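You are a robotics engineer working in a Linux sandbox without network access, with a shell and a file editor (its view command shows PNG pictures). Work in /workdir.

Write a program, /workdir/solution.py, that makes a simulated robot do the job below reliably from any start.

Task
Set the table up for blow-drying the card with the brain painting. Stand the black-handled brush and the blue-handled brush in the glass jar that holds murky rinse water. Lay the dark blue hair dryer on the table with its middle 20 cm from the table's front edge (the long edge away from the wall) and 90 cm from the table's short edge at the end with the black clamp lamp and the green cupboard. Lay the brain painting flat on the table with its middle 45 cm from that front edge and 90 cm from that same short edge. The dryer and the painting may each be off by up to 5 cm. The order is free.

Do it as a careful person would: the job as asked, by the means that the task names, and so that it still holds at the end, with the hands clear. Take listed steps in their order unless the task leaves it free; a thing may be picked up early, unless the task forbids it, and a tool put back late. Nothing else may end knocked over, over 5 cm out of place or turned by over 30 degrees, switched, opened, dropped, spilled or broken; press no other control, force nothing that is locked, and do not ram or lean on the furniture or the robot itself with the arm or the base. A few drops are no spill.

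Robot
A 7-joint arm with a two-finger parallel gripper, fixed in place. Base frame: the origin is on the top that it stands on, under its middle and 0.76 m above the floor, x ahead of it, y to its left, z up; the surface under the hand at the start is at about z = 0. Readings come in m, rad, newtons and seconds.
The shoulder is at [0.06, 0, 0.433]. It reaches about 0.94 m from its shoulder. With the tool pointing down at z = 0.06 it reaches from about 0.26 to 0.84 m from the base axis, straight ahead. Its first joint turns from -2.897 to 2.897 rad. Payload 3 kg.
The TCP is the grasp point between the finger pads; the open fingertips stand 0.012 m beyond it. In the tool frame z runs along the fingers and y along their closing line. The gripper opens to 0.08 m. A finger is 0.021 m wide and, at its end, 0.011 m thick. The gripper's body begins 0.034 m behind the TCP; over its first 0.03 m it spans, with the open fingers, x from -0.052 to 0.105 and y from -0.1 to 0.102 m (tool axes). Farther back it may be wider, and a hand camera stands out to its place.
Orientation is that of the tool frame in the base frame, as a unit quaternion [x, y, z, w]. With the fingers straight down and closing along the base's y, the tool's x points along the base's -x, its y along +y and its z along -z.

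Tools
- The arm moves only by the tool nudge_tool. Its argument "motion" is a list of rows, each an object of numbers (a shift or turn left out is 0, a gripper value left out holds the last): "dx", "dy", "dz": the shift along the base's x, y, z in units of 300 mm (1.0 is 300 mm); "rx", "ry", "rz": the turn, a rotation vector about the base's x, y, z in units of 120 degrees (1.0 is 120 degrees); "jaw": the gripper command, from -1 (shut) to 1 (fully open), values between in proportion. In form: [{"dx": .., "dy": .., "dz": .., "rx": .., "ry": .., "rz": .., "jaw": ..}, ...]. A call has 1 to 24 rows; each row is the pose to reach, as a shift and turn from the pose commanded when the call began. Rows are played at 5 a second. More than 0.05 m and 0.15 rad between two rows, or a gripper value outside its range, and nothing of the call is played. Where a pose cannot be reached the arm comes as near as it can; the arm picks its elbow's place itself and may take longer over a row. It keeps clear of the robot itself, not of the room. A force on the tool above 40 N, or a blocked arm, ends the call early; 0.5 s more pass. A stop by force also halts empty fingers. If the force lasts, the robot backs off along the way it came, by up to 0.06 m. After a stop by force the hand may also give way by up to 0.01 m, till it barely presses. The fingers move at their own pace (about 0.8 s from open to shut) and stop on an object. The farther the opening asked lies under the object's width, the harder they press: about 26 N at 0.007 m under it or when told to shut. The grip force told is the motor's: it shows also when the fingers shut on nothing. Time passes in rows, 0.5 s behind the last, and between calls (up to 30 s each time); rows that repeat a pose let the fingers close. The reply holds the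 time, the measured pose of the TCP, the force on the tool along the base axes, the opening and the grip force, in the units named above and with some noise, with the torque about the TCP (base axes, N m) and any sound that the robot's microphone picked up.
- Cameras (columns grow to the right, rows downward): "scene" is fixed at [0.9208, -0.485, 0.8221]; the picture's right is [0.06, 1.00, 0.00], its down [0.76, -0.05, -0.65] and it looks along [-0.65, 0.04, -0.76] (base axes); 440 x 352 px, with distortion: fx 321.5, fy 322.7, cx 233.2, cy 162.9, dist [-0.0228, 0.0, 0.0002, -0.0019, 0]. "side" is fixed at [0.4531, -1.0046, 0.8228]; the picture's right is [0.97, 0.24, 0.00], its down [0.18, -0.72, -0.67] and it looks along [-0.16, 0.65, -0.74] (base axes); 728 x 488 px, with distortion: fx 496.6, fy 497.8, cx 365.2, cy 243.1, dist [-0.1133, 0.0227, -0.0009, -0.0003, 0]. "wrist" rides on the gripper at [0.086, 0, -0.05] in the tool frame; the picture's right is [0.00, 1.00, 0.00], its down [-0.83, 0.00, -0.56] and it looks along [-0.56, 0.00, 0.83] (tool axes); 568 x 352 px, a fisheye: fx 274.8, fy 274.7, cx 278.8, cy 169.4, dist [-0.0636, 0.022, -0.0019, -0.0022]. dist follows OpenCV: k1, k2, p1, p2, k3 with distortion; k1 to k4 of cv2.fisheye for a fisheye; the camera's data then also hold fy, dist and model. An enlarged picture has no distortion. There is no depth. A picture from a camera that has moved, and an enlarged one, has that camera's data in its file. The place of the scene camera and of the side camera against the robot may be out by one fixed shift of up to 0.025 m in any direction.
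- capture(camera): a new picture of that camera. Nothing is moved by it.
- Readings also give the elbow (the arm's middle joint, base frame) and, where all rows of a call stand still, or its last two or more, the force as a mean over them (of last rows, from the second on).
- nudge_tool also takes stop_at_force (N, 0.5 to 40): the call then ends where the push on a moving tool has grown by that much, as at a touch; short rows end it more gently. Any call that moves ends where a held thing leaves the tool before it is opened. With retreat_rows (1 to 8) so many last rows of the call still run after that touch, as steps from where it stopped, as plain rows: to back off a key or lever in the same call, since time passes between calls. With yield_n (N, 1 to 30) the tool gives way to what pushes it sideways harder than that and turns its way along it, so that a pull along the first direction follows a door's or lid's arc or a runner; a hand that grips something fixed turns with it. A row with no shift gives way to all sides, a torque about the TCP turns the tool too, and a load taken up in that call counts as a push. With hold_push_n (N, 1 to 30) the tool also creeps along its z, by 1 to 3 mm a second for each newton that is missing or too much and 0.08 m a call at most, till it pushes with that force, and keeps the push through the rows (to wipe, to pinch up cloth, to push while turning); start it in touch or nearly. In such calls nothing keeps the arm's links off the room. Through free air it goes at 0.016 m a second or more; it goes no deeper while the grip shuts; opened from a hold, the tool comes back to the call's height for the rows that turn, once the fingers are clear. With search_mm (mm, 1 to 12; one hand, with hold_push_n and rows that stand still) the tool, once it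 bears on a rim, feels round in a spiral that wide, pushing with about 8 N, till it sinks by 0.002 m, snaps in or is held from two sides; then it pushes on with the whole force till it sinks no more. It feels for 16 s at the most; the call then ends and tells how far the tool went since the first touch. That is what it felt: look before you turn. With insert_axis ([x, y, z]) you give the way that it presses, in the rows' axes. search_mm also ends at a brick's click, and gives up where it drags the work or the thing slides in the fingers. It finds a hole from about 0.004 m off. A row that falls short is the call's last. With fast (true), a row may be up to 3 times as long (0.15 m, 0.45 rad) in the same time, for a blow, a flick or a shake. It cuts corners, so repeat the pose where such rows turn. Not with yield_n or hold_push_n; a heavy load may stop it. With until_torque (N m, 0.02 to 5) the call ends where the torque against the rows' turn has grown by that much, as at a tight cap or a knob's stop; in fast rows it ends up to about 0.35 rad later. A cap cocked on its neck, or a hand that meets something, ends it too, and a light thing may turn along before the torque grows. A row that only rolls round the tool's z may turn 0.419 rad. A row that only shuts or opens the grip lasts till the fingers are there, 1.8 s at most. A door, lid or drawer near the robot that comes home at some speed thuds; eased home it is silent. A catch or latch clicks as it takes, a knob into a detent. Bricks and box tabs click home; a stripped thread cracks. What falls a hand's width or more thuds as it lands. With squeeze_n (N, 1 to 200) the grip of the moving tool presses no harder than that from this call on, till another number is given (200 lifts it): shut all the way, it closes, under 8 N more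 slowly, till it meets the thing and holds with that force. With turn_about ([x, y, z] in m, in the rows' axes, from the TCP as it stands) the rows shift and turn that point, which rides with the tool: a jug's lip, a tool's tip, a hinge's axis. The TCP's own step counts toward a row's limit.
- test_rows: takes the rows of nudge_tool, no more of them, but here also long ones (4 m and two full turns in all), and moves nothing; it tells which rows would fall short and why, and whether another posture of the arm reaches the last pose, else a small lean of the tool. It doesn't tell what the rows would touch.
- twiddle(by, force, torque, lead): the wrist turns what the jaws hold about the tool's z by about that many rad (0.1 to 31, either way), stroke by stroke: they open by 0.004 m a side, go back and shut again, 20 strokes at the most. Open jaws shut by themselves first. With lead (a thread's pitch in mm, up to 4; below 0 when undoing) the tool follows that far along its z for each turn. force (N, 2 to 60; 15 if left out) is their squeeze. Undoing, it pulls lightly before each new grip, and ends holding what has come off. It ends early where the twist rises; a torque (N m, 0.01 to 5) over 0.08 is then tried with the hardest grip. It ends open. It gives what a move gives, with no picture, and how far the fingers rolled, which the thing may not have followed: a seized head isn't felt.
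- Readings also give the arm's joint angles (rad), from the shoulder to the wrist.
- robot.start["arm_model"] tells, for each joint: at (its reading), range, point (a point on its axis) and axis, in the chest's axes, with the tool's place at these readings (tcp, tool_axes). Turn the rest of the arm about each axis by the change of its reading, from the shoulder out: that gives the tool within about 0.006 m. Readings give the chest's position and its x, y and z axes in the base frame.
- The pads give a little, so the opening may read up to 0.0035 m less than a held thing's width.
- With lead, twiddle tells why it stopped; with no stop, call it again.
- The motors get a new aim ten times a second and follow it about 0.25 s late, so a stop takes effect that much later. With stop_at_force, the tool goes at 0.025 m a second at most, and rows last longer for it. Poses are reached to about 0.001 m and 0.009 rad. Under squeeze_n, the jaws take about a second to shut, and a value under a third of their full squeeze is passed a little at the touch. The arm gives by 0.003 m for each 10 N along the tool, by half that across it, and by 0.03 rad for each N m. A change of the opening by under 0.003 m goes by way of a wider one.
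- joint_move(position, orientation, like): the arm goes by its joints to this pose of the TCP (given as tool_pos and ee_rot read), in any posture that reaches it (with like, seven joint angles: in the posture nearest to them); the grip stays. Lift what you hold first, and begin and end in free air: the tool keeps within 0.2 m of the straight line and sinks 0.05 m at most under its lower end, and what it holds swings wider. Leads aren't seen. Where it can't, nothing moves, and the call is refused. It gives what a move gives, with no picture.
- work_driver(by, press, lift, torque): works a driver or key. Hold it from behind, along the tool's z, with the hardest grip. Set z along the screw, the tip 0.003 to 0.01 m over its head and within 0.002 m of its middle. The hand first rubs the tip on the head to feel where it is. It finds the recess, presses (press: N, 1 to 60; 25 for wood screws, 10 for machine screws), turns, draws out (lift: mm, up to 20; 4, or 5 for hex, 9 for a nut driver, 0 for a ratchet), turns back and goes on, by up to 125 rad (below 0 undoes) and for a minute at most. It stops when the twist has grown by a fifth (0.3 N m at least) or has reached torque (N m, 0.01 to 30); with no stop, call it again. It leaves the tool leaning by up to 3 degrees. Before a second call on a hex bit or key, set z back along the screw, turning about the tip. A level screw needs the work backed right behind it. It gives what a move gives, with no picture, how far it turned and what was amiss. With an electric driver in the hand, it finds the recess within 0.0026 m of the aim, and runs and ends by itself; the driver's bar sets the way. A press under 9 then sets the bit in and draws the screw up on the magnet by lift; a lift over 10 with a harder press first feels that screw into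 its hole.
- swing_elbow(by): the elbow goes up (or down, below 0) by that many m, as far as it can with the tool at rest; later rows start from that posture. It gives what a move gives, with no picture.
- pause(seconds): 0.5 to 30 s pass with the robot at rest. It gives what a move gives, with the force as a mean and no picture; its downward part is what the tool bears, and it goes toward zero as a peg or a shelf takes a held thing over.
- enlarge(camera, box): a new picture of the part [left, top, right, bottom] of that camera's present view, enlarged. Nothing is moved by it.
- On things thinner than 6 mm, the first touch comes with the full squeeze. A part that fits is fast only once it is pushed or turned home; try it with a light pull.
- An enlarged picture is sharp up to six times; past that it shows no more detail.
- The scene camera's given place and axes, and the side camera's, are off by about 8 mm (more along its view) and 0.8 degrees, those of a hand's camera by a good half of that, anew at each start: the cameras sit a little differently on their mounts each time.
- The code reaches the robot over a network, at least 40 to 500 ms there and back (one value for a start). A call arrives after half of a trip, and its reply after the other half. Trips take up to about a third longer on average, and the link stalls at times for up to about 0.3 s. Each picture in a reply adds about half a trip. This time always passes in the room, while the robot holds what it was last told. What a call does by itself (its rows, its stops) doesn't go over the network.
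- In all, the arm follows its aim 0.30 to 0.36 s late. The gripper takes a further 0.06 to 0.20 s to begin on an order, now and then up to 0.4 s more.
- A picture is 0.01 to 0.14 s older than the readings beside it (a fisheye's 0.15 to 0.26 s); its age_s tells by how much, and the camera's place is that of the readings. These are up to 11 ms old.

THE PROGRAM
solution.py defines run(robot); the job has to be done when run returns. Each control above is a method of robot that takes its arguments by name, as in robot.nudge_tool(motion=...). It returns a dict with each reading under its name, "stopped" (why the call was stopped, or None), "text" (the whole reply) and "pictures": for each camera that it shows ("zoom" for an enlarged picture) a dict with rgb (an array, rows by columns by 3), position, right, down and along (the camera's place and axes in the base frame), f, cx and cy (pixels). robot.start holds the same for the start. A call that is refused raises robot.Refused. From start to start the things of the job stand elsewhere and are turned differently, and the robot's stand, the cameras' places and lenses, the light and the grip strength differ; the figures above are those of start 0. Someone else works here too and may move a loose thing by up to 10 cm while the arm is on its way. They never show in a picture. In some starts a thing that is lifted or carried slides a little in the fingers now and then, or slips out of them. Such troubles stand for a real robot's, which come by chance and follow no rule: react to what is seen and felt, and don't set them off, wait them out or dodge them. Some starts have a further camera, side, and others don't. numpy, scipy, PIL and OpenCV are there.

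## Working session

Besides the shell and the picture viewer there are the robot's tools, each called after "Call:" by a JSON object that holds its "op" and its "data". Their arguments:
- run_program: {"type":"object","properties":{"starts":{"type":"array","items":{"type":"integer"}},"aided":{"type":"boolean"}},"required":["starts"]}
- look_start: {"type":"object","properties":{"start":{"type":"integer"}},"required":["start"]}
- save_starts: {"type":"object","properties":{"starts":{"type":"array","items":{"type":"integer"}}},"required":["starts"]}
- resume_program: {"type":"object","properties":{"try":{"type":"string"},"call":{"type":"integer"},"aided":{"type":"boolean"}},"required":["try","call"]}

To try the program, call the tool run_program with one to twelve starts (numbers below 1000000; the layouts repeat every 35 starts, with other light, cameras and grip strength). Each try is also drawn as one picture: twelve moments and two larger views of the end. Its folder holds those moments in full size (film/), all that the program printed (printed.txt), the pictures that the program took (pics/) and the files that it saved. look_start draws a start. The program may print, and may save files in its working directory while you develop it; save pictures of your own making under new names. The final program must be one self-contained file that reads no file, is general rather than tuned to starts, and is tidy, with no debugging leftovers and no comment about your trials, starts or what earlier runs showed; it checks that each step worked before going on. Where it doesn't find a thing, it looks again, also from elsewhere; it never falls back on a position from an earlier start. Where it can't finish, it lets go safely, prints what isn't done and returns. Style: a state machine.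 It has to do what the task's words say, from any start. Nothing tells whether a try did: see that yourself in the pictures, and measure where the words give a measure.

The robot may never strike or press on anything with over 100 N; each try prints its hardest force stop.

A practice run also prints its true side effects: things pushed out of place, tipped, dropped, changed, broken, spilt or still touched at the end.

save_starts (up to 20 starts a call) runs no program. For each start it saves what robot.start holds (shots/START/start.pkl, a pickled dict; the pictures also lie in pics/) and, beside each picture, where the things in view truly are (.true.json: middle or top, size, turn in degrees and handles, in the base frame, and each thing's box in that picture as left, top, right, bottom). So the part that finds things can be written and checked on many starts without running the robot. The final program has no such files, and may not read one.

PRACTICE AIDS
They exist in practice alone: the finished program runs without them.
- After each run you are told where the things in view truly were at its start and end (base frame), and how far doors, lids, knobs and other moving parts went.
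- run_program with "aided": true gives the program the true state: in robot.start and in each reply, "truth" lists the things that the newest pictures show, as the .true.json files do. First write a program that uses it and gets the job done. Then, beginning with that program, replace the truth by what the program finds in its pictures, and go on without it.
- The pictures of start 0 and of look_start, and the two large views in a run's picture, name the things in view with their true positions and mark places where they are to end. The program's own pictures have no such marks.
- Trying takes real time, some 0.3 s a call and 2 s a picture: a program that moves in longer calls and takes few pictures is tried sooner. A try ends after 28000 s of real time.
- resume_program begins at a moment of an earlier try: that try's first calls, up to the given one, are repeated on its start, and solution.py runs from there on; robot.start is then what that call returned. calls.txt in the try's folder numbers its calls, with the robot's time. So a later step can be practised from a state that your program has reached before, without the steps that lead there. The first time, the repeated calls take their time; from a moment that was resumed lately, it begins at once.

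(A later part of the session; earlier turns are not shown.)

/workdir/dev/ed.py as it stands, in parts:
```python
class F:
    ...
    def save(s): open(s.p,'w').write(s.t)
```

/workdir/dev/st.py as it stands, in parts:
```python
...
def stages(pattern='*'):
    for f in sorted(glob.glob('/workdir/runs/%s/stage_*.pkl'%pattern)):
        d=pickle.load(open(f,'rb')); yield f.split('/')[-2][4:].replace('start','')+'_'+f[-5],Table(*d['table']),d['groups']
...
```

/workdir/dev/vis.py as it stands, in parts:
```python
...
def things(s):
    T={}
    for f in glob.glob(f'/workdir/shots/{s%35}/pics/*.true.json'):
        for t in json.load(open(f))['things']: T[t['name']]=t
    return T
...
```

View /workdir/tmp/a.png

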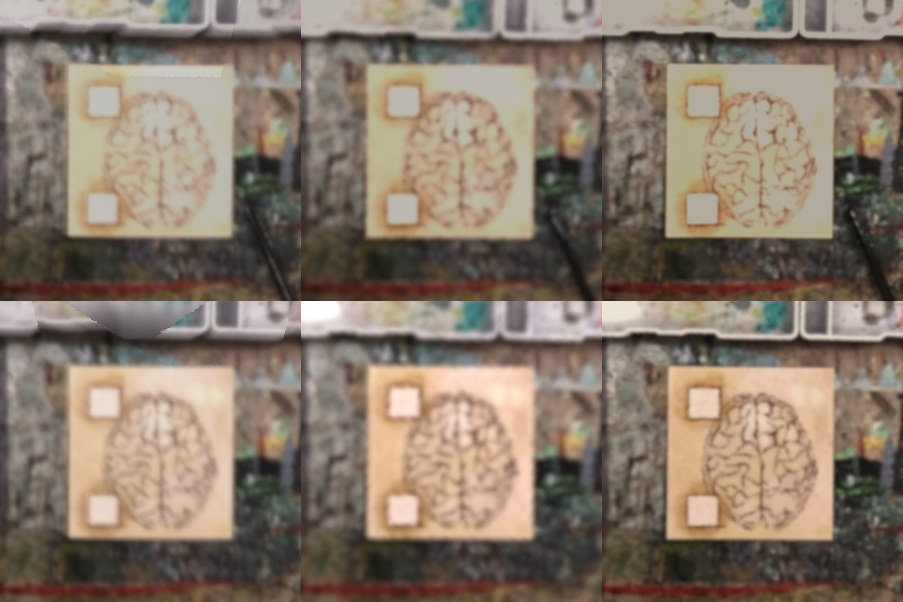

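Call:
{"op": "run_program", "data": {"starts": [500,501,502,503,504,505,506,507,508,509,510,511], "aided": true}}

```text
start 500: the program ran to its end; ended at 611 s after 285 calls; force stops 0; side effects: none; picture: runs/060_start500/film.png
truly, at the start (base frame, m): flat brush middle [0.277, -0.344, 0.004], turned 75.0 degrees; rinse water jar middle [0.079, -0.346, 0.053], turned 103.0 degrees; round brush middle [0.168, -0.597, 0.004], turned -127.0 degrees; hair dryer middle [0.563, -0.457, 0.046], turned -131.0 degrees; work table front strip top [0.265, -0.654, 0.0], turned -45.0 degrees; brain painting middle [0.553, -0.32, 0.001]; paint-stained table middle top [0.439, -0.368, 0.0], turned -45.0 degrees; black lamp head middle [0.442, -0.039, 0.422], turned to -0.0 degrees (shut -25.0, open 40.0); dryer heat switch middle [0.5, -0.48, 0.041], slid to 0.016 (shut 0.0, open 0.016); dryer speed switch middle [0.517, -0.49, 0.045], slid to -0.0 (shut 0.0, open 0.016)
truly, at the end (base frame, m): flat brush middle [0.339, -0.198, 0.004], turned 59.0 degrees; rinse water jar middle [0.079, -0.346, 0.053], turned 103.0 degrees; round brush middle [0.299, -0.345, 0.004], turned -12.0 degrees; hair dryer middle [0.568, -0.457, 0.046], turned -135.0 degrees; work table front strip top [0.265, -0.654, 0.0], turned -45.0 degrees; brain painting middle [0.553, -0.32, 0.001]; paint-stained table middle top [0.439, -0.368, 0.0], turned -45.0 degrees; dryer speed switch middle [0.521, -0.487, 0.045], slid to -0.0 (shut 0.0, open 0.016); dryer heat switch middle [0.504, -0.476, 0.041], slid to 0.016 (shut 0.0, open 0.016); cool shot button middle [0.555, -0.489, 0.031], slid to -0.0 (shut 0.0, open 0.004); yellow ochre paint pan middle [0.659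, -0.261, 0.008], turned -43.0 degrees; sepia paint pan middle [0.677, -0.278, 0.008], turned -43.0 degrees; olive green paint pan middle [0.641, -0.244, 0.008], turned -43.0 degrees; paint box with a sponge middle [0.668, -0.265, 0.009], turned -43.0 degrees; white paint pan middle [0.695, -0.295, 0.008], turned -43.0 degrees; viridian paint pan middle [0.623, -0.228, 0.008], turned -43.0 degrees
truly, parts that move: black lamp head turns from -25 (shut) to 40 (open) degrees: -0 at the start, -0 to -0 on the way, -0 at the end; dryer heat switch slides from 0 (shut) to 16 (open) mm: 16 at the start, 16 to 16 on the way, 16 at the end; dryer speed switch slides from 0 (shut) to 16 (open) mm: -0 at the start, -0 to -0 on the way, -0 at the end; dryer filter lid turns from 0 (shut) to 110 (open) degrees: -0 at the start, -0 to -0 on the way, -0 at the end; cool shot button slides from 0 (shut) to 4 (open) mm: -0 at the start, -0 to -0 on the way, -0 at the end; white lamp head turns from -25 (shut) to 40 (open) degrees: -0 at the start, -0 to -0 on the way, -0 at the end
0 the arm finds no pose for the next step
1 the arm finds no pose for the next step
2 the arm finds no pose for the next step

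start 501: the program ran to its end; ended at 501 s after 286 calls; force stops 0; side effects: none; picture: runs/060_start501/film.png
truly, at the start (base frame, m): flat brush middle [0.39, -0.564, 0.004], turned -28.0 degrees; rinse water jar middle [0.052, -0.39, 0.053], turned 49.0 degrees; round brush middle [0.128, -0.598, 0.004], turned 52.0 degrees; hair dryer middle [0.533, -0.433, 0.046], turned -124.0 degrees; work table front strip top [0.265, -0.654, 0.0], turned -45.0 degrees; brain painting middle [0.553, -0.32, 0.001]; paint-stained table middle top [0.438, -0.368, 0.0], turned -45.0 degrees; black lamp head middle [0.442, -0.039, 0.422], turned to -0.0 degrees (shut -25.0, open 40.0); bottle cap middle [0.728, -0.014, 0.099], turned -30.0 degrees; bottle cap middle [0.781, -0.067, 0.099], turned -44.0 degrees; bottle cap middle [0.675, 0.039, 0.099], turned -30.0 degrees; black paint bottle middle [0.728, -0.014, 0.052], turned -30.0 degrees; red oxide paint bottle middle [0.781, -0.067, 0.052], turned -44.0 degrees; speckled paint box lid middle [0.636, -0.083, 0.009], turned to 180.0 degrees (shut 0.0, open 180.0); grey paint pan middle [0.612, -0.169, 0.008], turned -43.0 degrees; orange paint pan middle [0.594, -0.152, 0.008], turned -43.0 degrees
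truly, at the end (base frame, m): flat brush middle [0.187, -0.275, 0.004], turned 85.0 degrees; rinse water jar middle [0.052, -0.39, 0.053], turned 49.0 degrees; round brush middle [0.414, -0.356, 0.004], turned -142.0 degrees; hair dryer middle [0.533, -0.433, 0.046], turned -124.0 degrees; work table front strip top [0.265, -0.654, 0.0], turned -45.0 degrees; brain painting middle [0.553, -0.32, 0.001]; paint-stained table middle top [0.438, -0.368, 0.0], turned -45.0 degrees; dryer speed switch middle [0.492, -0.471, 0.045], slid to -0.0 (shut 0.0, open 0.016); cool shot button middle [0.526, -0.466, 0.031], slid to -0.0 (shut 0.0, open 0.004); dryer heat switch middle [0.473, -0.463, 0.041], slid to 0.016 (shut 0.0, open 0.016); yellow ochre paint pan middle [0.659, -0.262, 0.008], turned -43.0 degrees; sepia paint pan middle [0.677, -0.279, 0.008], turned -43.0 degrees; dryer filter lid middle [0.529, -0.566, 0.047], turned to -0.0 degrees (shut 0.0, open 110.0); olive green paint pan middle [0.641, -0.245, 0.008], turned -43.0 degrees; paint box with a sponge middle [0.668, -0.265, 0.009], turned -43.0 degrees; white paint pan middle [0.695, -0.295, 0.008], turned -43.0 degrees
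truly, parts that move: black lamp head turns from -25 (shut) to 40 (open) degrees: -0 at the start, -0 to -0 on the way, -0 at the end; speckled paint box lid turns from 0 (shut) to 180 (open) degrees: 180 at the start, 180 to 180 on the way, 180 at the end; dryer speed switch slides from 0 (shut) to 16 (open) mm: -0 at the start, -0 to -0 on the way, -0 at the end; dryer heat switch slides from 0 (shut) to 16 (open) mm: 16 at the start, 16 to 16 on the way, 16 at the end; dryer filter lid turns from 0 (shut) to 110 (open) degrees: -0 at the start, -0 to -0 on the way, -0 at the end; cool shot button slides from 0 (shut) to 4 (open) mm: -0 at the start, -0 to -0 on the way, -0 at the end
0 the arm finds no pose for the next step
shift a motion ended early (the held thing left the tool; the commanded pose is now the measured one)
1 the arm finds no pose for the next step
2 the arm finds no pose for the next step

start 502: the program ran to its end; ended at 514 s after 290 calls; force stops 0; side effects: none; picture: runs/060_start502/film.png
truly, at the start (base frame, m): flat brush middle [0.368, -0.551, 0.004], turned -45.0 degrees; rinse water jar middle [0.012, -0.351, 0.053], turned 62.0 degrees; round brush middle [0.224, -0.445, 0.004], turned 97.0 degrees; hair dryer middle [0.543, -0.482, 0.046], turned -26.0 degrees; work table front strip top [0.265, -0.654, 0.0], turned -45.0 degrees; brain painting middle [0.553, -0.32, 0.001]; paint-stained table middle top [0.439, -0.368, 0.0], turned -45.0 degrees; black lamp head middle [0.442, -0.039, 0.422], turned to -0.0 degrees (shut -25.0, open 40.0); cool shot button middle [0.577, -0.485, 0.031], slid to -0.0 (shut 0.0, open 0.004); dryer speed switch middle [0.586, -0.518, 0.045], slid to -0.0 (shut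 0.0, open 0.016); dryer heat switch middle [0.581, -0.538, 0.041], slid to 0.016 (shut 0.0, open 0.016)
truly, at the end (base frame, m): flat brush middle [0.286, -0.341, 0.004], turned -12.0 degrees; rinse water jar middle [0.012, -0.351, 0.053], turned 62.0 degrees; round brush middle [0.263, -0.206, 0.004], turned 107.0 degrees; hair dryer middle [0.543, -0.482, 0.046], turned -26.0 degrees; work table front strip top [0.265, -0.654, 0.0], turned -45.0 degrees; brain painting middle [0.553, -0.32, 0.001]; paint-stained table middle top [0.439, -0.368, 0.0], turned -45.0 degrees; cool shot button middle [0.577, -0.485, 0.031], slid to -0.0 (shut 0.0, open 0.004); dryer filter lid middle [0.675, -0.469, 0.047], turned to -0.0 degrees (shut 0.0, open 110.0); dryer speed switch middle [0.586, -0.518, 0.045], slid to -0.0 (shut 0.0, open 0.016); dryer heat switch middle [0.581, -0.538, 0.041], slid to 0.016 (shut 0.0, open 0.016); yellow ochre paint pan middle [0.659, -0.261, 0.008], turned -43.0 degrees; sepia paint pan middle [0.677, -0.278, 0.008], turned -43.0 degrees; olive green paint pan middle [0.641, -0.244, 0.008], turned -43.0 degrees; paint box with a sponge middle [0.668, -0.265, 0.009], turned -43.0 degrees; white paint pan middle [0.695, -0.295, 0.008], turned -43.0 degrees
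truly, parts that move: black lamp head turns from -25 (shut) to 40 (open) degrees: -0 at the start, -0 to -0 on the way, -0 at the end; cool shot button slides from 0 (shut) to 4 (open) mm: -0 at the start, -0 to -0 on the way, -0 at the end; dryer speed switch slides from 0 (shut) to 16 (open) mm: -0 at the start, -0 to -0 on the way, -0 at the end; dryer heat switch slides from 0 (shut) to 16 (open) mm: 16 at the start, 16 to 16 on the way, 16 at the end; dryer filter lid turns from 0 (shut) to 110 (open) degrees: -0 at the start, -0 to -0 on the way, -0 at the end; white lamp head turns from -25 (shut) to 40 (open) degrees: -0 at the start, -0 to -0 on the way, -0 at the end
0 the arm finds no pose for the next step
1 the arm finds no pose for the next step
shift a motion ended early (the held thing left the tool; the commanded pose is now the measured one)
2 the arm finds no pose for the next step

start 503: the program ran to its end; ended at 506 s after 280 calls; force stops 0; side effects: none; picture: runs/060_start503/film.png
truly, at the start (base frame, m): flat brush middle [0.287, -0.457, 0.004], turned -29.0 degrees; rinse water jar middle [-0.008, -0.388, 0.053], turned -29.0 degrees; round brush middle [0.32, -0.612, 0.004], turned -70.0 degrees; hair dryer middle [0.532, -0.442, 0.071], turned 123.0 degrees; work table front strip top [0.265, -0.654, 0.0], turned -45.0 degrees; brain painting middle [0.557, -0.319, 0.001]; paint-stained table middle top [0.439, -0.368, 0.0], turned -45.0 degrees; black lamp head middle [0.442, -0.039, 0.422], turned to -0.0 degrees (shut -25.0, open 40.0); dryer filter lid middle [0.415, -0.383, 0.047], turned to -0.0 degrees (shut 0.0, open 110.0); blank card middle [0.392, -0.074, 0.0]; indigo paint pan middle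 [0.516, -0.128, 0.008], turned -43.0 degrees; violet paint pan middle [0.534, -0.144, 0.008], turned -43.0 degrees; sap green paint pan middle [0.552, -0.161, 0.008], turned -43.0 degrees; cobalt blue paint pan middle [0.54, -0.102, 0.008], turned -43.0 degrees; speckled paint box middle [0.561, -0.165, 0.009], turned -43.0 degrees; magenta paint pan middle [0.558, -0.118, 0.008], turned -43.0 degrees
truly, at the end (base frame, m): flat brush middle [0.249, -0.249, 0.004], turned 73.0 degrees; rinse water jar middle [-0.008, -0.388, 0.053], turned -29.0 degrees; round brush middle [0.464, -0.254, 0.004], turned 109.0 degrees; hair dryer middle [0.532, -0.442, 0.071], turned 123.0 degrees; work table front strip top [0.265, -0.654, 0.0], turned -45.0 degrees; brain painting middle [0.559, -0.317, 0.001]; paint-stained table middle top [0.439, -0.368, 0.0], turned -45.0 degrees; dryer heat switch middle [0.527, -0.375, 0.078], slid to 0.016 (shut 0.0, open 0.016); dryer speed switch middle [0.509, -0.393, 0.074], slid to 0.0047 (shut 0.0, open 0.016); cool shot button middle [0.509, -0.419, 0.052], slid to -0.0 (shut 0.0, open 0.004); dryer filter lid middle [0.414, -0.384, 0.047], turned to -0.0 degrees (shut 0.0, open 110.0); yellow ochre paint pan middle [0.659, -0.261, 0.008], turned -43.0 degrees; sepia paint pan middle [0.677, -0.278, 0.008], turned -43.0 degrees; olive green paint pan middle [0.641, -0.244, 0.008], turned -43.0 degrees; white paint pan middle [0.695, -0.295, 0.008], turned -43.0 degrees; paint box with a sponge middle [0.668, -0.265, 0.009], turned -43.0 degrees
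truly, parts that move: black lamp head turns from -25 (shut) to 40 (open) degrees: -0 at the start, -0 to -0 on the way, -0 at the end; dryer filter lid turns from 0 (shut) to 110 (open) degrees: -0 at the start, -0 to -0 on the way, -0 at the end; dryer speed switch slides from 0 (shut) to 16 (open) mm: 0 at the start, 0 to 4.7 on the way, 4.7 at the end; cool shot button slides from 0 (shut) to 4 (open) mm: -0 at the start, -0 to -0 on the way, -0 at the end; dryer heat switch slides from 0 (shut) to 16 (open) mm: 16 at the start, 16 to 16 on the way, 16 at the end; white lamp head turns from -25 (shut) to 40 (open) degrees: -0 at the start, -0 to -0 on the way, -0 at the end
0 the arm finds no pose for the next step
1 the arm finds no pose for the next step
2 the arm finds no pose for the next step

start 504: the program ran to its end; ended at 551 s after 275 calls; force stops 0; side effects: none; picture: runs/060_start504/film.png
truly, at the start (base frame, m): flat brush middle [0.333, -0.412, 0.004], turned -26.0 degrees; rinse water jar middle [0.176, -0.474, 0.053], turned 6.0 degrees; round brush middle [0.217, -0.643, 0.004], turned 75.0 degrees; hair dryer middle [0.595, -0.534, 0.046], turned 129.0 degrees; work table front strip top [0.265, -0.654, 0.0], turned -45.0 degrees; brain painting middle [0.553, -0.32, 0.001]; paint-stained table middle top [0.439, -0.368, 0.0], turned -45.0 degrees; black lamp head middle [0.442, -0.039, 0.422], turned to -0.0 degrees (shut -25.0, open 40.0); dryer filter lid middle [0.469, -0.492, 0.047], turned to -0.0 degrees (shut 0.0, open 110.0); dryer speed switch middle [0.57, -0.484, 0.045], slid to -0.0 (shut 0.0, open 0.016); dryer heat switch middle [0.583, -0.468, 0.041], slid to 0.016 (shut 0.0, open 0.016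); cool shot button middle [0.565, -0.518, 0.031], slid to -0.0 (shut 0.0, open 0.004)
truly, at the end (base frame, m): flat brush middle [0.263, -0.259, 0.004], turned 82.0 degrees; rinse water jar middle [0.176, -0.474, 0.053], turned 6.0 degrees; round brush middle [0.181, -0.262, 0.004], turned -118.0 degrees; hair dryer middle [0.595, -0.534, 0.046], turned 129.0 degrees; work table front strip top [0.265, -0.654, 0.0], turned -45.0 degrees; brain painting middle [0.556, -0.314, 0.001]; paint-stained table middle top [0.439, -0.368, 0.0], turned -45.0 degrees; dryer heat switch middle [0.583, -0.468, 0.041], slid to 0.016 (shut 0.0, open 0.016); dryer speed switch middle [0.57, -0.484, 0.045], slid to -0.0 (shut 0.0, open 0.016); dryer filter lid middle [0.469, -0.492, 0.047], turned to -0.0 degrees (shut 0.0, open 110.0); cool shot button middle [0.565, -0.518, 0.031], slid to -0.0 (shut 0.0, open 0.004); viridian paint pan middle [0.623, -0.228, 0.008], turned -43.0 degrees; olive green paint pan middle [0.641, -0.244, 0.008], turned -43.0 degrees; yellow ochre paint pan middle [0.659, -0.261, 0.008], turned -43.0 degrees; lamp black paint pan middle [0.588, -0.195, 0.008], turned -43.0 degrees; sepia paint pan middle [0.677, -0.278, 0.008], turned -43.0 degrees
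truly, parts that move: black lamp head turns from -25 (shut) to 40 (open) degrees: -0 at the start, -0 to -0 on the way, -0 at the end; dryer filter lid turns from 0 (shut) to 110 (open) degrees: -0 at the start, -0 to -0 on the way, -0 at the end; dryer speed switch slides from 0 (shut) to 16 (open) mm: -0 at the start, -0 to -0 on the way, -0 at the end; dryer heat switch slides from 0 (shut) to 16 (open) mm: 16 at the start, 16 to 16 on the way, 16 at the end; cool shot button slides from 0 (shut) to 4 (open) mm: -0 at the start, -0 to -0 on the way, -0 at the end; white lamp head turns from -25 (shut) to 40 (open) degrees: -0 at the start, -0 to -0 on the way, -0 at the end
0 the arm finds no pose for the next step
1 the arm finds no pose for the next step
2 the arm finds no pose for the next step

start 505: the program ran to its end; ended at 570 s after 295 calls; force stops 0; side effects: none; picture: runs/060_start505/film.png
truly, at the start (base frame, m): flat brush middle [0.287, -0.352, 0.004], turned -68.0 degrees; rinse water jar middle [0.118, -0.614, 0.053], turned 37.0 degrees; round brush middle [0.331, -0.663, 0.004], turned -111.0 degrees; hair dryer middle [0.575, -0.552, 0.046], turned 97.0 degrees; work table front strip top [0.265, -0.654, 0.0], turned -45.0 degrees; brain painting middle [0.553, -0.32, 0.001]; paint-stained table middle top [0.439, -0.368, 0.0], turned -45.0 degrees; dryer filter lid middle [0.492, -0.449, 0.047], turned to -0.0 degrees (shut 0.0, open 110.0); cool shot button middle [0.559, -0.522, 0.031], slid to -0.0 (shut 0.0, open 0.004); black lamp head middle [0.442, -0.039, 0.422], turned to -0.0 degrees (shut -25.0, open 40.0)
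truly, at the end (base frame, m): flat brush middle [0.5, -0.348, 0.004], turned -178.0 degrees; rinse water jar middle [0.118, -0.614, 0.053], turned 37.0 degrees; round brush middle [0.267, -0.261, 0.004], turned 82.0 degrees; hair dryer middle [0.575, -0.552, 0.046], turned 97.0 degrees; work table front strip top [0.265, -0.654, 0.0], turned -45.0 degrees; brain painting middle [0.546, -0.32, 0.001]; paint-stained table middle top [0.439, -0.368, 0.0], turned -45.0 degrees; dryer filter lid middle [0.492, -0.449, 0.047], turned to -0.0 degrees (shut 0.0, open 110.0); dryer speed switch middle [0.582, -0.497, 0.045], slid to -0.0 (shut 0.0, open 0.016); dryer heat switch middle [0.601, -0.49, 0.041], slid to 0.016 (shut 0.0, open 0.016); cool shot button middle [0.559, -0.522, 0.031], slid to -0.0 (shut 0.0, open 0.004); yellow ochre paint pan middle [0.659, -0.261, 0.008], turned -43.0 degrees; olive green paint pan middle [0.641, -0.244, 0.008], turned -43.0 degrees; sepia paint pan middle [0.677, -0.278, 0.008], turned -43.0 degrees; paint box with a sponge middle [0.668, -0.265, 0.009], turned -43.0 degrees; viridian paint pan middle [0.623, -0.228, 0.008], turned -43.0 degrees
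truly, parts that move: dryer filter lid turns from 0 (shut) to 110 (open) degrees: -0 at the start, -0 to -0 on the way, -0 at the end; cool shot button slides from 0 (shut) to 4 (open) mm: -0 at the start, -0 to -0 on the way, -0 at the end; black lamp head turns from -25 (shut) to 40 (open) degrees: -0 at the start, -0 to -0 on the way, -0 at the end; dryer speed switch slides from 0 (shut) to 16 (open) mm: -0 at the start, -0 to -0 on the way, -0 at the end; dryer heat switch slides from 0 (shut) to 16 (open) mm: 16 at the start, 16 to 16 on the way, 16 at the end; white lamp head turns from -25 (shut) to 40 (open) degrees: -0 at the start, -0 to -0 on the way, -0 at the end
0 the arm finds no pose for the next step
1 the arm finds no pose for the next step
2 the arm finds no pose for the next step

start 506: the program ran to its end; ended at 543 s after 286 calls; force stops 0; side effects: none; picture: runs/060_start506/film.png
truly, at the start (base frame, m): flat brush middle [0.309, 0.131, 0.004], turned -88.0 degrees; rinse water jar middle [0.241, -0.193, 0.053], turned 45.0 degrees; round brush middle [0.52, 0.175, 0.004], turned 45.0 degrees; hair dryer middle [0.502, 0.363, 0.046], turned 145.0 degrees; work table front strip top [0.513, 0.124, 0.0], turned 45.0 degrees; brain painting middle [0.179, 0.412, 0.001]; paint-stained table middle top [0.226, 0.297, 0.0], turned 45.0 degrees; white lamp head middle [0.17, 0.704, 0.442], turned to -0.0 degrees (shut -25.0, open 40.0); dryer filter lid middle [0.369, 0.369, 0.047], turned to -0.0 degrees (shut 0.0, open 110.0); dryer speed switch middle [0.465, 0.404, 0.045], slid to -0.0 (shut 0.0, open 0.016); black lamp head middle [-0.102, 0.301, 0.422], turned to -0.0 degrees (shut -25.0, open 40.0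); dryer heat switch middle [0.473, 0.423, 0.041], slid to 0.016 (shut 0.0, open 0.016); cool shot button middle [0.469, 0.37, 0.031], slid to -0.0 (shut 0.0, open 0.004); white paint pan middle [0.154, 0.554, 0.008], turned 47.0 degrees; sepia paint pan middle [0.137, 0.536, 0.008], turned 47.0 degrees; yellow ochre paint pan middle [0.12, 0.518, 0.008], turned 47.0 degrees
truly, at the end (base frame, m): flat brush middle [0.307, 0.259, 0.004], turned -5.0 degrees; rinse water jar middle [0.241, -0.193, 0.053], turned 45.0 degrees; round brush middle [0.128, 0.3, 0.004], turned -111.0 degrees; hair dryer middle [0.502, 0.363, 0.046], turned 145.0 degrees; work table front strip top [0.513, 0.124, 0.0], turned 45.0 degrees; brain painting middle [0.179, 0.411, 0.001]; paint-stained table middle top [0.226, 0.297, 0.0], turned 45.0 degrees; olive green paint pan middle [0.103, 0.5, 0.008], turned 47.0 degrees; yellow ochre paint pan middle [0.12, 0.518, 0.008], turned 47.0 degrees; viridian paint pan middle [0.086, 0.482, 0.008], turned 47.0 degrees; sepia paint pan middle [0.137, 0.536, 0.008], turned 47.0 degrees; paint box with a sponge middle [0.124, 0.526, 0.009], turned 47.0 degrees; white paint pan middle [0.154, 0.554, 0.008], turned 47.0 degrees; lamp black paint pan middle [0.053, 0.447, 0.008], turned 47.0 degrees; sponge strip middle [0.166, 0.574, 0.01]; lime green paint pan middle [0.078, 0.524, 0.008], turned 47.0 degrees
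truly, parts that move: white lamp head turns from -25 (shut) to 40 (open) degrees: -0 at the start, -0 to -0 on the way, -0 at the end; dryer filter lid turns from 0 (shut) to 110 (open) degrees: -0 at the start, -0 to -0 on the way, -0 at the end; dryer speed switch slides from 0 (shut) to 16 (open) mm: -0 at the start, -0 to -0 on the way, -0 at the end; black lamp head turns from -25 (shut) to 40 (open) degrees: -0 at the start, -0 to -0 on the way, -0 at the end; dryer heat switch slides from 0 (shut) to 16 (open) mm: 16 at the start, 16 to 16 on the way, 16 at the end; cool shot button slides from 0 (shut) to 4 (open) mm: -0 at the start, -0 to -0 on the way, -0 at the end

start 507: the program ran to its end; ended at 454 s after 297 calls; force stops 0; side effects: none; picture: runs/060_start507/film.png
truly, at the start (base frame, m): flat brush middle [0.405, -0.312, 0.004], turned 73.0 degrees; rinse water jar middle [0.028, -0.449, 0.053], turned 140.0 degrees; round brush middle [0.268, -0.543, 0.004], turned 153.0 degrees; hair dryer middle [0.585, -0.715, 0.046], turned 47.0 degrees; work table front strip top [0.265, -0.654, 0.0], turned -45.0 degrees; brain painting middle [0.553, -0.32, 0.001]; paint-stained table middle top [0.439, -0.368, 0.0], turned -45.0 degrees; black lamp head middle [0.442, -0.039, 0.422], turned to -0.0 degrees (shut -25.0, open 40.0); violet paint pan middle [0.534, -0.144, 0.008], turned -43.0 degrees; white lamp head middle [0.846, -0.311, 0.442], turned to -0.0 degrees (shut -25.0, open 40.0); sap green paint pan middle [0.552, -0.161, 0.008], turned -43.0 degrees; indigo paint pan middle [0.516, -0.128, 0.008], turned -43.0 degrees; burnt sienna paint pan middle [0.57, -0.178, 0.008], turned -43.0 degrees; speckled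 paint box middle [0.561, -0.165, 0.009], turned -43.0 degrees; lamp black paint pan middle [0.588, -0.195, 0.008], turned -43.0 degrees; magenta paint pan middle [0.558, -0.118, 0.008], turned -43.0 degrees
truly, at the end (base frame, m): flat brush middle [0.477, -0.331, 0.004], turned 142.0 degrees; rinse water jar middle [0.028, -0.449, 0.053], turned 140.0 degrees; round brush middle [0.502, -0.469, 0.004], turned 106.0 degrees; hair dryer middle [0.585, -0.715, 0.046], turned 47.0 degrees; work table front strip top [0.265, -0.654, 0.0], turned -45.0 degrees; brain painting middle [0.553, -0.32, 0.001]; paint-stained table middle top [0.439, -0.368, 0.0], turned -45.0 degrees; viridian paint pan middle [0.623, -0.228, 0.008], turned -43.0 degrees; olive green paint pan middle [0.641, -0.244, 0.008], turned -43.0 degrees; yellow ochre paint pan middle [0.659, -0.261, 0.008], turned -43.0 degrees; paint box with a sponge middle [0.668, -0.265, 0.009], turned -43.0 degrees; lamp black paint pan middle [0.588, -0.195, 0.008], turned -43.0 degrees; sepia paint pan middle [0.677, -0.278, 0.008], turned -43.0 degrees; burnt sienna paint pan middle [0.57, -0.178, 0.008], turned -43.0 degrees; white paint pan middle [0.695, -0.295, 0.008], turned -43.0 degrees; turquoise paint pan middle [0.648, -0.202, 0.008], turned -43.0 degrees
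truly, parts that move: black lamp head turns from -25 (shut) to 40 (open) degrees: -0 at the start, -0 to -0 on the way, -0 at the end; white lamp head turns from -25 (shut) to 40 (open) degrees: -0 at the start, -0 to -0 on the way, -0 at the end; dryer filter lid turns from 0 (shut) to 110 (open) degrees: -0 at the start, -0 to -0 on the way, -0 at the end; dryer speed switch slides from 0 (shut) to 16 (open) mm: -0 at the start, -0 to -0 on the way, -0 at the end; dryer heat switch slides from 0 (shut) to 16 (open) mm: 16 at the start, 16 to 16 on the way, 16 at the end; cool shot button slides from 0 (shut) to 4 (open) mm: -0 at the start, -0 to -0 on the way, -0 at the end

start 508: the program ran to its end; ended at 443 s after 295 calls; force stops 0; side effects: none; picture: runs/060_start508/film.png
truly, at the start (base frame, m): flat brush middle [0.355, -0.385, 0.004], turned -155.0 degrees; rinse water jar middle [0.125, -0.405, 0.053], turned -8.0 degrees; round brush middle [0.438, -0.776, 0.004], turned -77.0 degrees; hair dryer middle [0.569, -0.516, 0.046], turned -37.0 degrees; work table front strip top [0.265, -0.654, 0.0], turned -45.0 degrees; brain painting middle [0.553, -0.32, 0.001]; paint-stained table middle top [0.438, -0.368, 0.0], turned -45.0 degrees; black lamp head middle [0.442, -0.039, 0.422], turned to -0.0 degrees (shut -25.0, open 40.0)
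truly, at the end (base frame, m): flat brush middle [0.404, -0.231, 0.004], turned 146.0 degrees; rinse water jar middle [0.125, -0.405, 0.053], turned -8.0 degrees; round brush middle [0.296, -0.343, 0.004], turned -12.0 degrees; hair dryer middle [0.569, -0.516, 0.046], turned -37.0 degrees; work table front strip top [0.265, -0.654, 0.0], turned -45.0 degrees; brain painting middle [0.543, -0.317, 0.001]; paint-stained table middle top [0.438, -0.368, 0.0], turned -45.0 degrees; cool shot button middle [0.602, -0.524, 0.031], slid to -0.0 (shut 0.0, open 0.004); dryer speed switch middle [0.605, -0.559, 0.045], slid to -0.0 (shut 0.0, open 0.016); olive green paint pan middle [0.641, -0.245, 0.008], turned -43.0 degrees; yellow ochre paint pan middle [0.659, -0.262, 0.008], turned -43.0 degrees; viridian paint pan middle [0.623, -0.228, 0.008], turned -43.0 degrees; sepia paint pan middle [0.677, -0.279, 0.008], turned -43.0 degrees; paint box with a sponge middle [0.668, -0.265, 0.009], turned -43.0 degrees; white paint pan middle [0.695, -0.295, 0.008], turned -43.0 degrees; lamp black paint pan middle [0.588, -0.195, 0.008], turned -43.0 degrees
truly, parts that move: black lamp head turns from -25 (shut) to 40 (open) degrees: -0 at the start, -0 to -0 on the way, -0 at the end; dryer speed switch slides from 0 (shut) to 16 (open) mm: -0 at the start, -0 to -0 on the way, -0 at the end; dryer heat switch slides from 0 (shut) to 16 (open) mm: 16 at the start, 16 to 16 on the way, 16 at the end; cool shot button slides from 0 (shut) to 4 (open) mm: -0 at the start, -0 to -0 on the way, -0 at the end; dryer filter lid turns from 0 (shut) to 110 (open) degrees: -0 at the start, -0 to -0 on the way, -0 at the end; white lamp head turns from -25 (shut) to 40 (open) degrees: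 -0 at the start, -0 to -0 on the way, -0 at the end
0 the arm finds no pose for the next step
1 the arm finds no pose for the next step
2 the arm finds no pose for the next step

start 509: the program ran to its end; ended at 426 s after 275 calls; force stops 0; side effects: none; picture: runs/060_start509/film.png
truly, at the start (base frame, m): flat brush middle [0.28, 0.286, 0.004], turned -126.0 degrees; rinse water jar middle [0.278, -0.199, 0.053], turned 97.0 degrees; round brush middle [0.595, 0.109, 0.004], turned 56.0 degrees; hair dryer middle [0.449, 0.458, 0.046], turned -40.0 degrees; work table front strip top [0.513, 0.124, 0.0], turned 45.0 degrees; brain painting middle [0.179, 0.412, 0.001]; paint-stained table middle top [0.226, 0.297, 0.0], turned 45.0 degrees
truly, at the end (base frame, m): flat brush middle [0.299, 0.348, 0.004], turned 13.0 degrees; rinse water jar middle [0.278, -0.199, 0.053], turned 97.0 degrees; round brush middle [0.256, 0.142, 0.004], turned 121.0 degrees; hair dryer middle [0.449, 0.458, 0.046], turned -40.0 degrees; work table front strip top [0.513, 0.124, 0.0], turned 45.0 degrees; brain painting middle [0.178, 0.411, 0.001]; paint-stained table middle top [0.226, 0.297, 0.0], turned 45.0 degrees; viridian paint pan middle [0.086, 0.482, 0.008], turned 47.0 degrees; olive green paint pan middle [0.103, 0.5, 0.008], turned 47.0 degrees; yellow ochre paint pan middle [0.12, 0.518, 0.008], turned 47.0 degrees; paint box with a sponge middle [0.124, 0.526, 0.009], turned 47.0 degrees; lamp black paint pan middle [0.053, 0.447, 0.008], turned 47.0 degrees; sepia paint pan middle [0.137, 0.536, 0.008], turned 47.0 degrees; burnt sienna paint pan middle [0.037, 0.429, 0.008], turned 47.0 degrees; white paint pan middle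 [0.154, 0.554, 0.008], turned 47.0 degrees; turquoise paint pan middle [0.061, 0.506, 0.008], turned 47.0 degrees
truly, parts that move: dryer heat switch slides from 0 (shut) to 16 (open) mm: 16 at the start, 16 to 16 on the way, 16 at the end; dryer speed switch slides from 0 (shut) to 16 (open) mm: -0 at the start, -0 to -0 on the way, -0 at the end; dryer filter lid turns from 0 (shut) to 110 (open) degrees: -0 at the start, -0 to -0 on the way, -0 at the end; cool shot button slides from 0 (shut) to 4 (open) mm: -0 at the start, -0 to -0 on the way, -0 at the end; white lamp head turns from -25 (shut) to 40 (open) degrees: -0 at the start, -0 to -0 on the way, -0 at the end; black lamp head turns from -25 (shut) to 40 (open) degrees: -0 at the start, -0 to -0 on the way, -0 at the end

start 510: the program ran to its end; ended at 524 s after 287 calls; force stops 0; side effects: none; picture: runs/060_start510/film.png
truly, at the start (base frame, m): flat brush middle [0.423, -0.42, 0.004], turned -84.0 degrees; rinse water jar middle [0.098, -0.428, 0.053], turned -110.0 degrees; round brush middle [0.326, -0.712, 0.004], turned -122.0 degrees; hair dryer middle [0.569, -0.768, 0.046], turned 43.0 degrees; work table front strip top [0.265, -0.654, 0.0], turned -45.0 degrees; brain painting middle [0.553, -0.32, 0.001]; paint-stained table middle top [0.439, -0.368, 0.0], turned -45.0 degrees; black lamp head middle [0.442, -0.039, 0.422], turned to -0.0 degrees (shut -25.0, open 40.0); white lamp head middle [0.846, -0.311, 0.442], turned to -0.0 degrees (shut -25.0, open 40.0); bottle cap middle [0.728, -0.014, 0.099], turned -30.0 degrees; bottle cap middle [0.781, -0.067, 0.099], turned -44.0 degrees; bottle cap middle [0.675, 0.039, 0.099], turned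 -30.0 degrees; black paint bottle middle [0.728, -0.014, 0.052], turned -30.0 degrees; red oxide paint bottle middle [0.781, -0.067, 0.052], turned -44.0 degrees; teal paint bottle middle [0.675, 0.039, 0.052], turned -30.0 degrees; speckled paint box lid middle [0.636, -0.083, 0.009], turned to 180.0 degrees (shut 0.0, open 180.0)
truly, at the end (base frame, m): flat brush middle [0.568, -0.375, 0.004], turned -2.0 degrees; rinse water jar middle [0.098, -0.428, 0.053], turned -110.0 degrees; round brush middle [0.325, -0.71, 0.004], turned -118.0 degrees; hair dryer middle [0.569, -0.768, 0.046], turned 43.0 degrees; work table front strip top [0.265, -0.654, 0.0], turned -45.0 degrees; brain painting middle [0.547, -0.321, 0.002]; paint-stained table middle top [0.439, -0.368, 0.0], turned -45.0 degrees; viridian paint pan middle [0.623, -0.228, 0.008], turned -43.0 degrees; olive green paint pan middle [0.641, -0.244, 0.008], turned -43.0 degrees; yellow ochre paint pan middle [0.659, -0.261, 0.008], turned -43.0 degrees; lamp black paint pan middle [0.588, -0.195, 0.008], turned -43.0 degrees; paint box with a sponge middle [0.668, -0.265, 0.009], turned -43.0 degrees; sepia paint pan middle [0.677, -0.278, 0.008], turned -43.0 degrees; burnt sienna paint pan middle [0.57, -0.178, 0.008], turned -43.0 degrees; white paint pan middle [0.695, -0.295, 0.008], turned -43.0 degrees; turquoise paint pan middle [0.648, -0.202, 0.008], turned -43.0 degrees
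truly, parts that move: black lamp head turns from -25 (shut) to 40 (open) degrees: -0 at the start, -0 to -0 on the way, -0 at the end; white lamp head turns from -25 (shut) to 40 (open) degrees: -0 at the start, -0 to -0 on the way, -0 at the end; speckled paint box lid turns from 0 (shut) to 180 (open) degrees: 180 at the start, 180 to 180 on the way, 180 at the end; dryer filter lid turns from 0 (shut) to 110 (open) degrees: -0 at the start, -0 to -0 on the way, -0 at the end; cool shot button slides from 0 (shut) to 4 (open) mm: -0 at the start, -0 to -0 on the way, -0 at the end; dryer speed switch slides from 0 (shut) to 16 (open) mm: -0 at the start, -0 to -0 on the way, -0 at the end; dryer heat switch slides from 0 (shut) to 16 (open) mm: 16 at the start, 16 to 16 on the way, 16 at the end
shift a motion ended early (the held thing left the tool; the commanded pose is now the measured one)
shift a motion ended early (stopped in row 1: the held thing left the tool; the commanded pose is now the measured one)

start 511: the program ran to its end; ended at 349 s after 236 calls; force stops 0; side effects: none; picture: runs/060_start511/film.png
truly, at the start (base frame, m): flat brush middle [0.39, 0.209, 0.004], turned -145.0 degrees; rinse water jar middle [0.412, -0.058, 0.053], turned -83.0 degrees; round brush middle [0.564, 0.055, 0.004], turned 82.0 degrees; hair dryer middle [0.223, 0.288, 0.046], turned 38.0 degrees; work table front strip top [0.513, 0.124, 0.0], turned 45.0 degrees; brain painting middle [0.178, 0.412, 0.001]; paint-stained table middle top [0.226, 0.297, 0.0], turned 45.0 degrees; dryer heat switch middle [0.289, 0.298, 0.041], slid to 0.016 (shut 0.0, open 0.016); dryer speed switch middle [0.274, 0.311, 0.045], slid to -0.0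 (shut 0.0, open 0.016); dryer filter lid middle [0.268, 0.413, 0.047], turned to -0.0 degrees (shut 0.0, open 110.0); cool shot button middle [0.24, 0.318, 0.031], slid to -0.0 (shut 0.0, open 0.004)
truly, at the end (base frame, m): flat brush middle [0.39, 0.209, 0.004], turned -145.0 degrees; rinse water jar middle [0.412, -0.058, 0.053], turned -83.0 degrees; round brush middle [0.421, 0.415, 0.004], turned -124.0 degrees; hair dryer middle [0.222, 0.288, 0.046], turned 38.0 degrees; work table front strip top [0.513, 0.124, 0.0], turned 45.0 degrees; brain painting middle [0.178, 0.411, 0.001]; paint-stained table middle top [0.226, 0.297, 0.0], turned 45.0 degrees; dryer filter lid middle [0.268, 0.413, 0.047], turned to -0.0 degrees (shut 0.0, open 110.0); dryer speed switch middle [0.274, 0.311, 0.045], slid to -0.0 (shut 0.0, open 0.016); cool shot button middle [0.24, 0.318, 0.031], slid to -0.0 (shut 0.0, open 0.004); dryer heat switch middle [0.289, 0.298, 0.041], slid to 0.016 (shut 0.0, open 0.016); yellow ochre paint pan middle [0.12, 0.518, 0.008], turned 47.0 degrees; sepia paint pan middle [0.137, 0.536, 0.008], turned 47.0 degrees; olive green paint pan middle [0.103, 0.5, 0.008], turned 47.0 degrees; paint box with a sponge middle [0.124, 0.526, 0.009], turned 47.0 degrees; white paint pan middle [0.154, 0.554, 0.008], turned 47.0 degrees
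truly, parts that move: dryer heat switch slides from 0 (shut) to 16 (open) mm: 16 at the start, 16 to 16 on the way, 16 at the end; dryer speed switch slides from 0 (shut) to 16 (open) mm: -0 at the start, -0 to -0 on the way, -0 at the end; dryer filter lid turns from 0 (shut) to 110 (open) degrees: -0 at the start, -0 to -0 on the way, -0 at the end; cool shot button slides from 0 (shut) to 4 (open) mm: -0 at the start, -0 to -0 on the way, -0 at the end; white lamp head turns from -25 (shut) to 40 (open) degrees: -0 at the start, -0 to -0 on the way, -0 at the end; black lamp head turns from -25 (shut) to 40 (open) degrees: -0 at the start, -0 to -0 on the way, -0 at the end
0 the arm finds no pose for the next step
shift the hand met something on its way
1 the arm finds no pose for the next step
shift the hand met something on its way
2 the arm finds no pose for the next step
```

```bash
cd /workdir/dev; ls ../runs | grep -E "start(13|48|83|363|398|433|223|258)$"; python3 - <<'E'
import vis
for s in (13,223,258):
    try: t=vis.things(s); print(s,t['hair dryer'],t.get('dryer speed switch'))
    except Exception as e: print(s,e)
from st import *
for name,T,G in stages('060_start503'):
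    for k,g in G.items():
        t=g[-1]['truth']; print(name,k,t['hair dryer']['centre'],t.get('dryer speed switch'))
E
python3 -c "
from PIL import Image
import glob
fs=sorted(glob.glob('/workdir/runs/060_start503/film/*')); print(fs)
Image.open('/workdir/runs/060_start503/film.png').save('/workdir/tmp/a.png')"
```

```text
009_start48
016_start13
040_start398
049_start433
13 {'name': 'hair dryer', 'centre': [0.532, -0.442, 0.071], 'size': [0.217, 0.234, 0.092], 'yaw': 123.0, 'tilt': 21, 'foot_top_z': [-0.014, 0.156], 'handles': [[0.53, -0.369, 0.061]], 'box': [291, 119, 365, 179]} {'name': 'dryer speed switch', 'centre': [0.513, -0.389, 0.074], 'handles': [[0.513, -0.389, 0.076]], 'moves': 'slides', 'axis': [-0.71, -0.69, -0.16], 'now': 0.0, 'shut_open': [0.0, 0.016]}
223 {'name': 'hair dryer', 'centre': [0.532, -0.442, 0.071], 'size': [0.217, 0.234, 0.092], 'yaw': 123.0, 'tilt': 21, 'foot_top_z': [-0.014, 0.156], 'handles': [[0.53, -0.369, 0.061]], 'box': [291, 119, 365, 179]} {'name': 'dryer speed switch', 'centre': [0.513, -0.389, 0.074], 'handles': [[0.513, -0.389, 0.076]], 'moves': 'slides', 'axis': [-0.71, -0.69, -0.16], 'now': 0.0, 'shut_open': [0.0, 0.016]}
258 {'name': 'hair dryer', 'centre': [0.532, -0.442, 0.071], 'size': [0.217, 0.234, 0.092], 'yaw': 123.0, 'tilt': 21, 'foot_top_z': [-0.014, 0.156], 'handles': [[0.53, -0.369, 0.061]], 'box': [291, 119, 365, 179]} {'name': 'dryer speed switch', 'centre': [0.513, -0.389, 0.074], 'handles': [[0.513, -0.389, 0.076]], 'moves': 'slides', 'axis': [-0.71, -0.69, -0.16], 'now': 0.0, 'shut_open': [0.0, 0.016]}
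503_0 wide0 [0.532, -0.442, 0.071] {'name': 'dryer speed switch', 'centre': [0.513, -0.389, 0.074], 'handles': [[0.513, -0.389, 0.076]], 'moves': 'slides', 'axis': [-0.71, -0.69, -0.16], 'now': 0.0, 'shut_open': [0.0, 0.016]}
503_0 close0 [0.532, -0.442, 0.071] {'name': 'dryer speed switch', 'centre': [0.513, -0.389, 0.074], 'handles': [[0.513, -0.389, 0.076]], 'moves': 'slides', 'axis': [-0.71, -0.69, -0.16], 'now': 0.0, 'shut_open': [0.0, 0.016]}
503_0 look_blue [0.532, -0.442, 0.071] {'name': 'dryer speed switch', 'centre': [0.513, -0.389, 0.074], 'handles': [[0.513, -0.389, 0.076]], 'moves': 'slides', 'axis': [-0.71, -0.69, -0.16], 'now': 0.0, 'shut_open': [0.0, 0.016]}
503_0 hover_blue [0.532, -0.442, 0.071] {'name': 'dryer speed switch', 'centre': [0.513, -0.389, 0.074], 'handles': [[0.513, -0.389, 0.076]], 'moves': 'slides', 'axis': [-0.71, -0.69, -0.16], 'now': 0.0, 'shut_open': [0.0, 0.016]}
503_0 look_blac [0.532, -0.442, 0.071] {'name': 'dryer speed switch', 'centre': [0.513, -0.389, 0.074], 'handles': [[0.513, -0.389, 0.076]], 'moves': 'slides', 'axis': [-0.71, -0.69, -0.16], 'now': 0.0, 'shut_open': [0.0, 0.016]}
503_0 hover_blac [0.532, -0.442, 0.071] {'name': 'dryer speed switch', 'centre': [0.513, -0.389, 0.074], 'handles': [[0.513, -0.389, 0.076]], 'moves': 'slides', 'axis': [-0.71, -0.69, -0.16], 'now': 0.0, 'shut_open': [0.0, 0.016]}
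503_0 look_card [0.532, -0.442, 0.071] {'name': 'dryer speed switch', 'centre': [0.513, -0.389, 0.074], 'handles': [[0.513, -0.389, 0.076]], 'moves': 'slides', 'axis': [-0.71, -0.69, -0.16], 'now': 0.0, 'shut_open': [0.0, 0.016]}
503_1 wide0 [0.532, -0.442, 0.071] {'name': 'dryer speed switch', 'centre': [0.509, -0.393, 0.074], 'handles': [[0.509, -0.393, 0.075]], 'moves': 'slides', 'axis': [-0.71, -0.69, -0.16], 'now': 0.0046, 'shut_open': [0.0, 0.016]}
503_1 close0 [0.532, -0.442, 0.071] {'name': 'dryer speed switch', 'centre': [0.509, -0.393, 0.074], 'handles': [[0.509, -0.393, 0.075]], 'moves': 'slides', 'axis': [-0.71, -0.69, -0.16], 'now': 0.0046, 'shut_open': [0.0, 0.016]}
503_1 wide1 [0.532, -0.442, 0.071] {'name': 'dryer speed switch', 'centre': [0.509, -0.393, 0.074], 'handles': [[0.509, -0.393, 0.075]], 'moves': 'slides', 'axis': [-0.71, -0.69, -0.16], 'now': 0.0046, 'shut_open': [0.0, 0.016]}
503_1 close1 [0.532, -0.442, 0.071] {'name': 'dryer speed switch', 'centre': [0.509, -0.393, 0.074], 'handles': [[0.509, -0.393, 0.075]], 'moves': 'slides', 'axis': [-0.71, -0.69, -0.16], 'now': 0.0046, 'shut_open': [0.0, 0.016]}
503_1 look_blue [0.532, -0.442, 0.071] {'name': 'dryer speed switch', 'centre': [0.509, -0.393, 0.074], 'handles': [[0.509, -0.393, 0.075]], 'moves': 'slides', 'axis': [-0.71, -0.69, -0.16], 'now': 0.0047, 'shut_open': [0.0, 0.016]}
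503_1 hover_blue [0.532, -0.442, 0.071] {'name': 'dryer speed switch', 'centre': [0.509, -0.393, 0.074], 'handles': [[0.509, -0.393, 0.075]], 'moves': 'slides', 'axis': [-0.71, -0.69, -0.16], 'now': 0.0047, 'shut_open': [0.0, 0.016]}
503_1 look_blac [0.532, -0.442, 0.071] {'name': 'dryer speed switch', 'centre': [0.509, -0.393, 0.074], 'handles': [[0.509, -0.393, 0.075]], 'moves': 'slides', 'axis': [-0.71, -0.69, -0.16], 'now': 0.0047, 'shut_open': [0.0, 0.016]}
503_1 hover_blac [0.532, -0.442, 0.071] {'name': 'dryer speed switch', 'centre': [0.509, -0.393, 0.074], 'handles': [[0.509, -0.393, 0.075]], 'moves': 'slides', 'axis': [-0.71, -0.69, -0.16], 'now': 0.0047, 'shut_open': [0.0, 0.016]}
503_1 look_card [0.532, -0.442, 0.071] {'name': 'dryer speed switch', 'centre': [0.509, -0.393, 0.074], 'handles': [[0.509, -0.393, 0.075]], 'moves': 'slides', 'axis': [-0.71, -0.69, -0.16], 'now': 0.0047, 'shut_open': [0.0, 0.016]}
503_2 wide0 [0.532, -0.442, 0.071] {'name': 'dryer speed switch', 'centre': [0.509, -0.393, 0.074], 'handles': [[0.509, -0.393, 0.075]], 'moves': 'slides', 'axis': [-0.71, -0.69, -0.16], 'now': 0.0047, 'shut_open': [0.0, 0.016]}
503_2 close0 [0.532, -0.442, 0.071] {'name': 'dryer speed switch', 'centre': [0.509, -0.393, 0.074], 'handles': [[0.509, -0.393, 0.075]], 'moves': 'slides', 'axis': [-0.71, -0.69, -0.16], 'now': 0.0047, 'shut_open': [0.0, 0.016]}
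503_2 look_blue [0.532, -0.442, 0.071] {'name': 'dryer speed switch', 'centre': [0.509, -0.393, 0.074], 'handles': [[0.509, -0.393, 0.075]], 'moves': 'slides', 'axis': [-0.71, -0.69, -0.16], 'now': 0.0047, 'shut_open': [0.0, 0.016]}
503_2 hover_blue [0.532, -0.442, 0.071] {'name': 'dryer speed switch', 'centre': [0.509, -0.393, 0.074], 'handles': [[0.509, -0.393, 0.075]], 'moves': 'slides', 'axis': [-0.71, -0.69, -0.16], 'now': 0.0047, 'shut_open': [0.0, 0.016]}
503_2 look_blac [0.532, -0.442, 0.071] {'name': 'dryer speed switch', 'centre': [0.509, -0.393, 0.074], 'handles': [[0.509, -0.393, 0.075]], 'moves': 'slides', 'axis': [-0.71, -0.69, -0.16], 'now': 0.0047, 'shut_open': [0.0, 0.016]}
503_2 hover_blac [0.532, -0.442, 0.071] {'name': 'dryer speed switch', 'centre': [0.509, -0.393, 0.074], 'handles': [[0.509, -0.393, 0.075]], 'moves': 'slides', 'axis': [-0.71, -0.69, -0.16], 'now': 0.0047, 'shut_open': [0.0, 0.016]}
503_2 look_card [0.532, -0.442, 0.071] {'name': 'dryer speed switch', 'centre': [0.509, -0.393, 0.074], 'handles': [[0.509, -0.393, 0.075]], 'moves': 'slides', 'axis': [-0.71, -0.69, -0.16], 'now': 0.0047, 'shut_open': [0.0, 0.016]}
['/workdir/runs/060_start503/film/00_0s.png', '/workdir/runs/060_start503/film/01_21s.png', '/workdir/runs/060_start503/film/02_48s.png', '/workdir/runs/060_start503/film/03_75s.png', '/workdir/runs/060_start503/film/04_100s.png', '/workdir/runs/060_start503/film/05_127s.png', '/workdir/runs/060_start503/film/06_163s.png', '/workdir/runs/060_start503/film/07_209s.png', '/workdir/runs/060_start503/film/08_261s.png', '/workdir/runs/060_start503/film/09_324s.png', '/workdir/runs/060_start503/film/10_419s.png', '/workdir/runs/060_start503/film/11_506s.png']
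```

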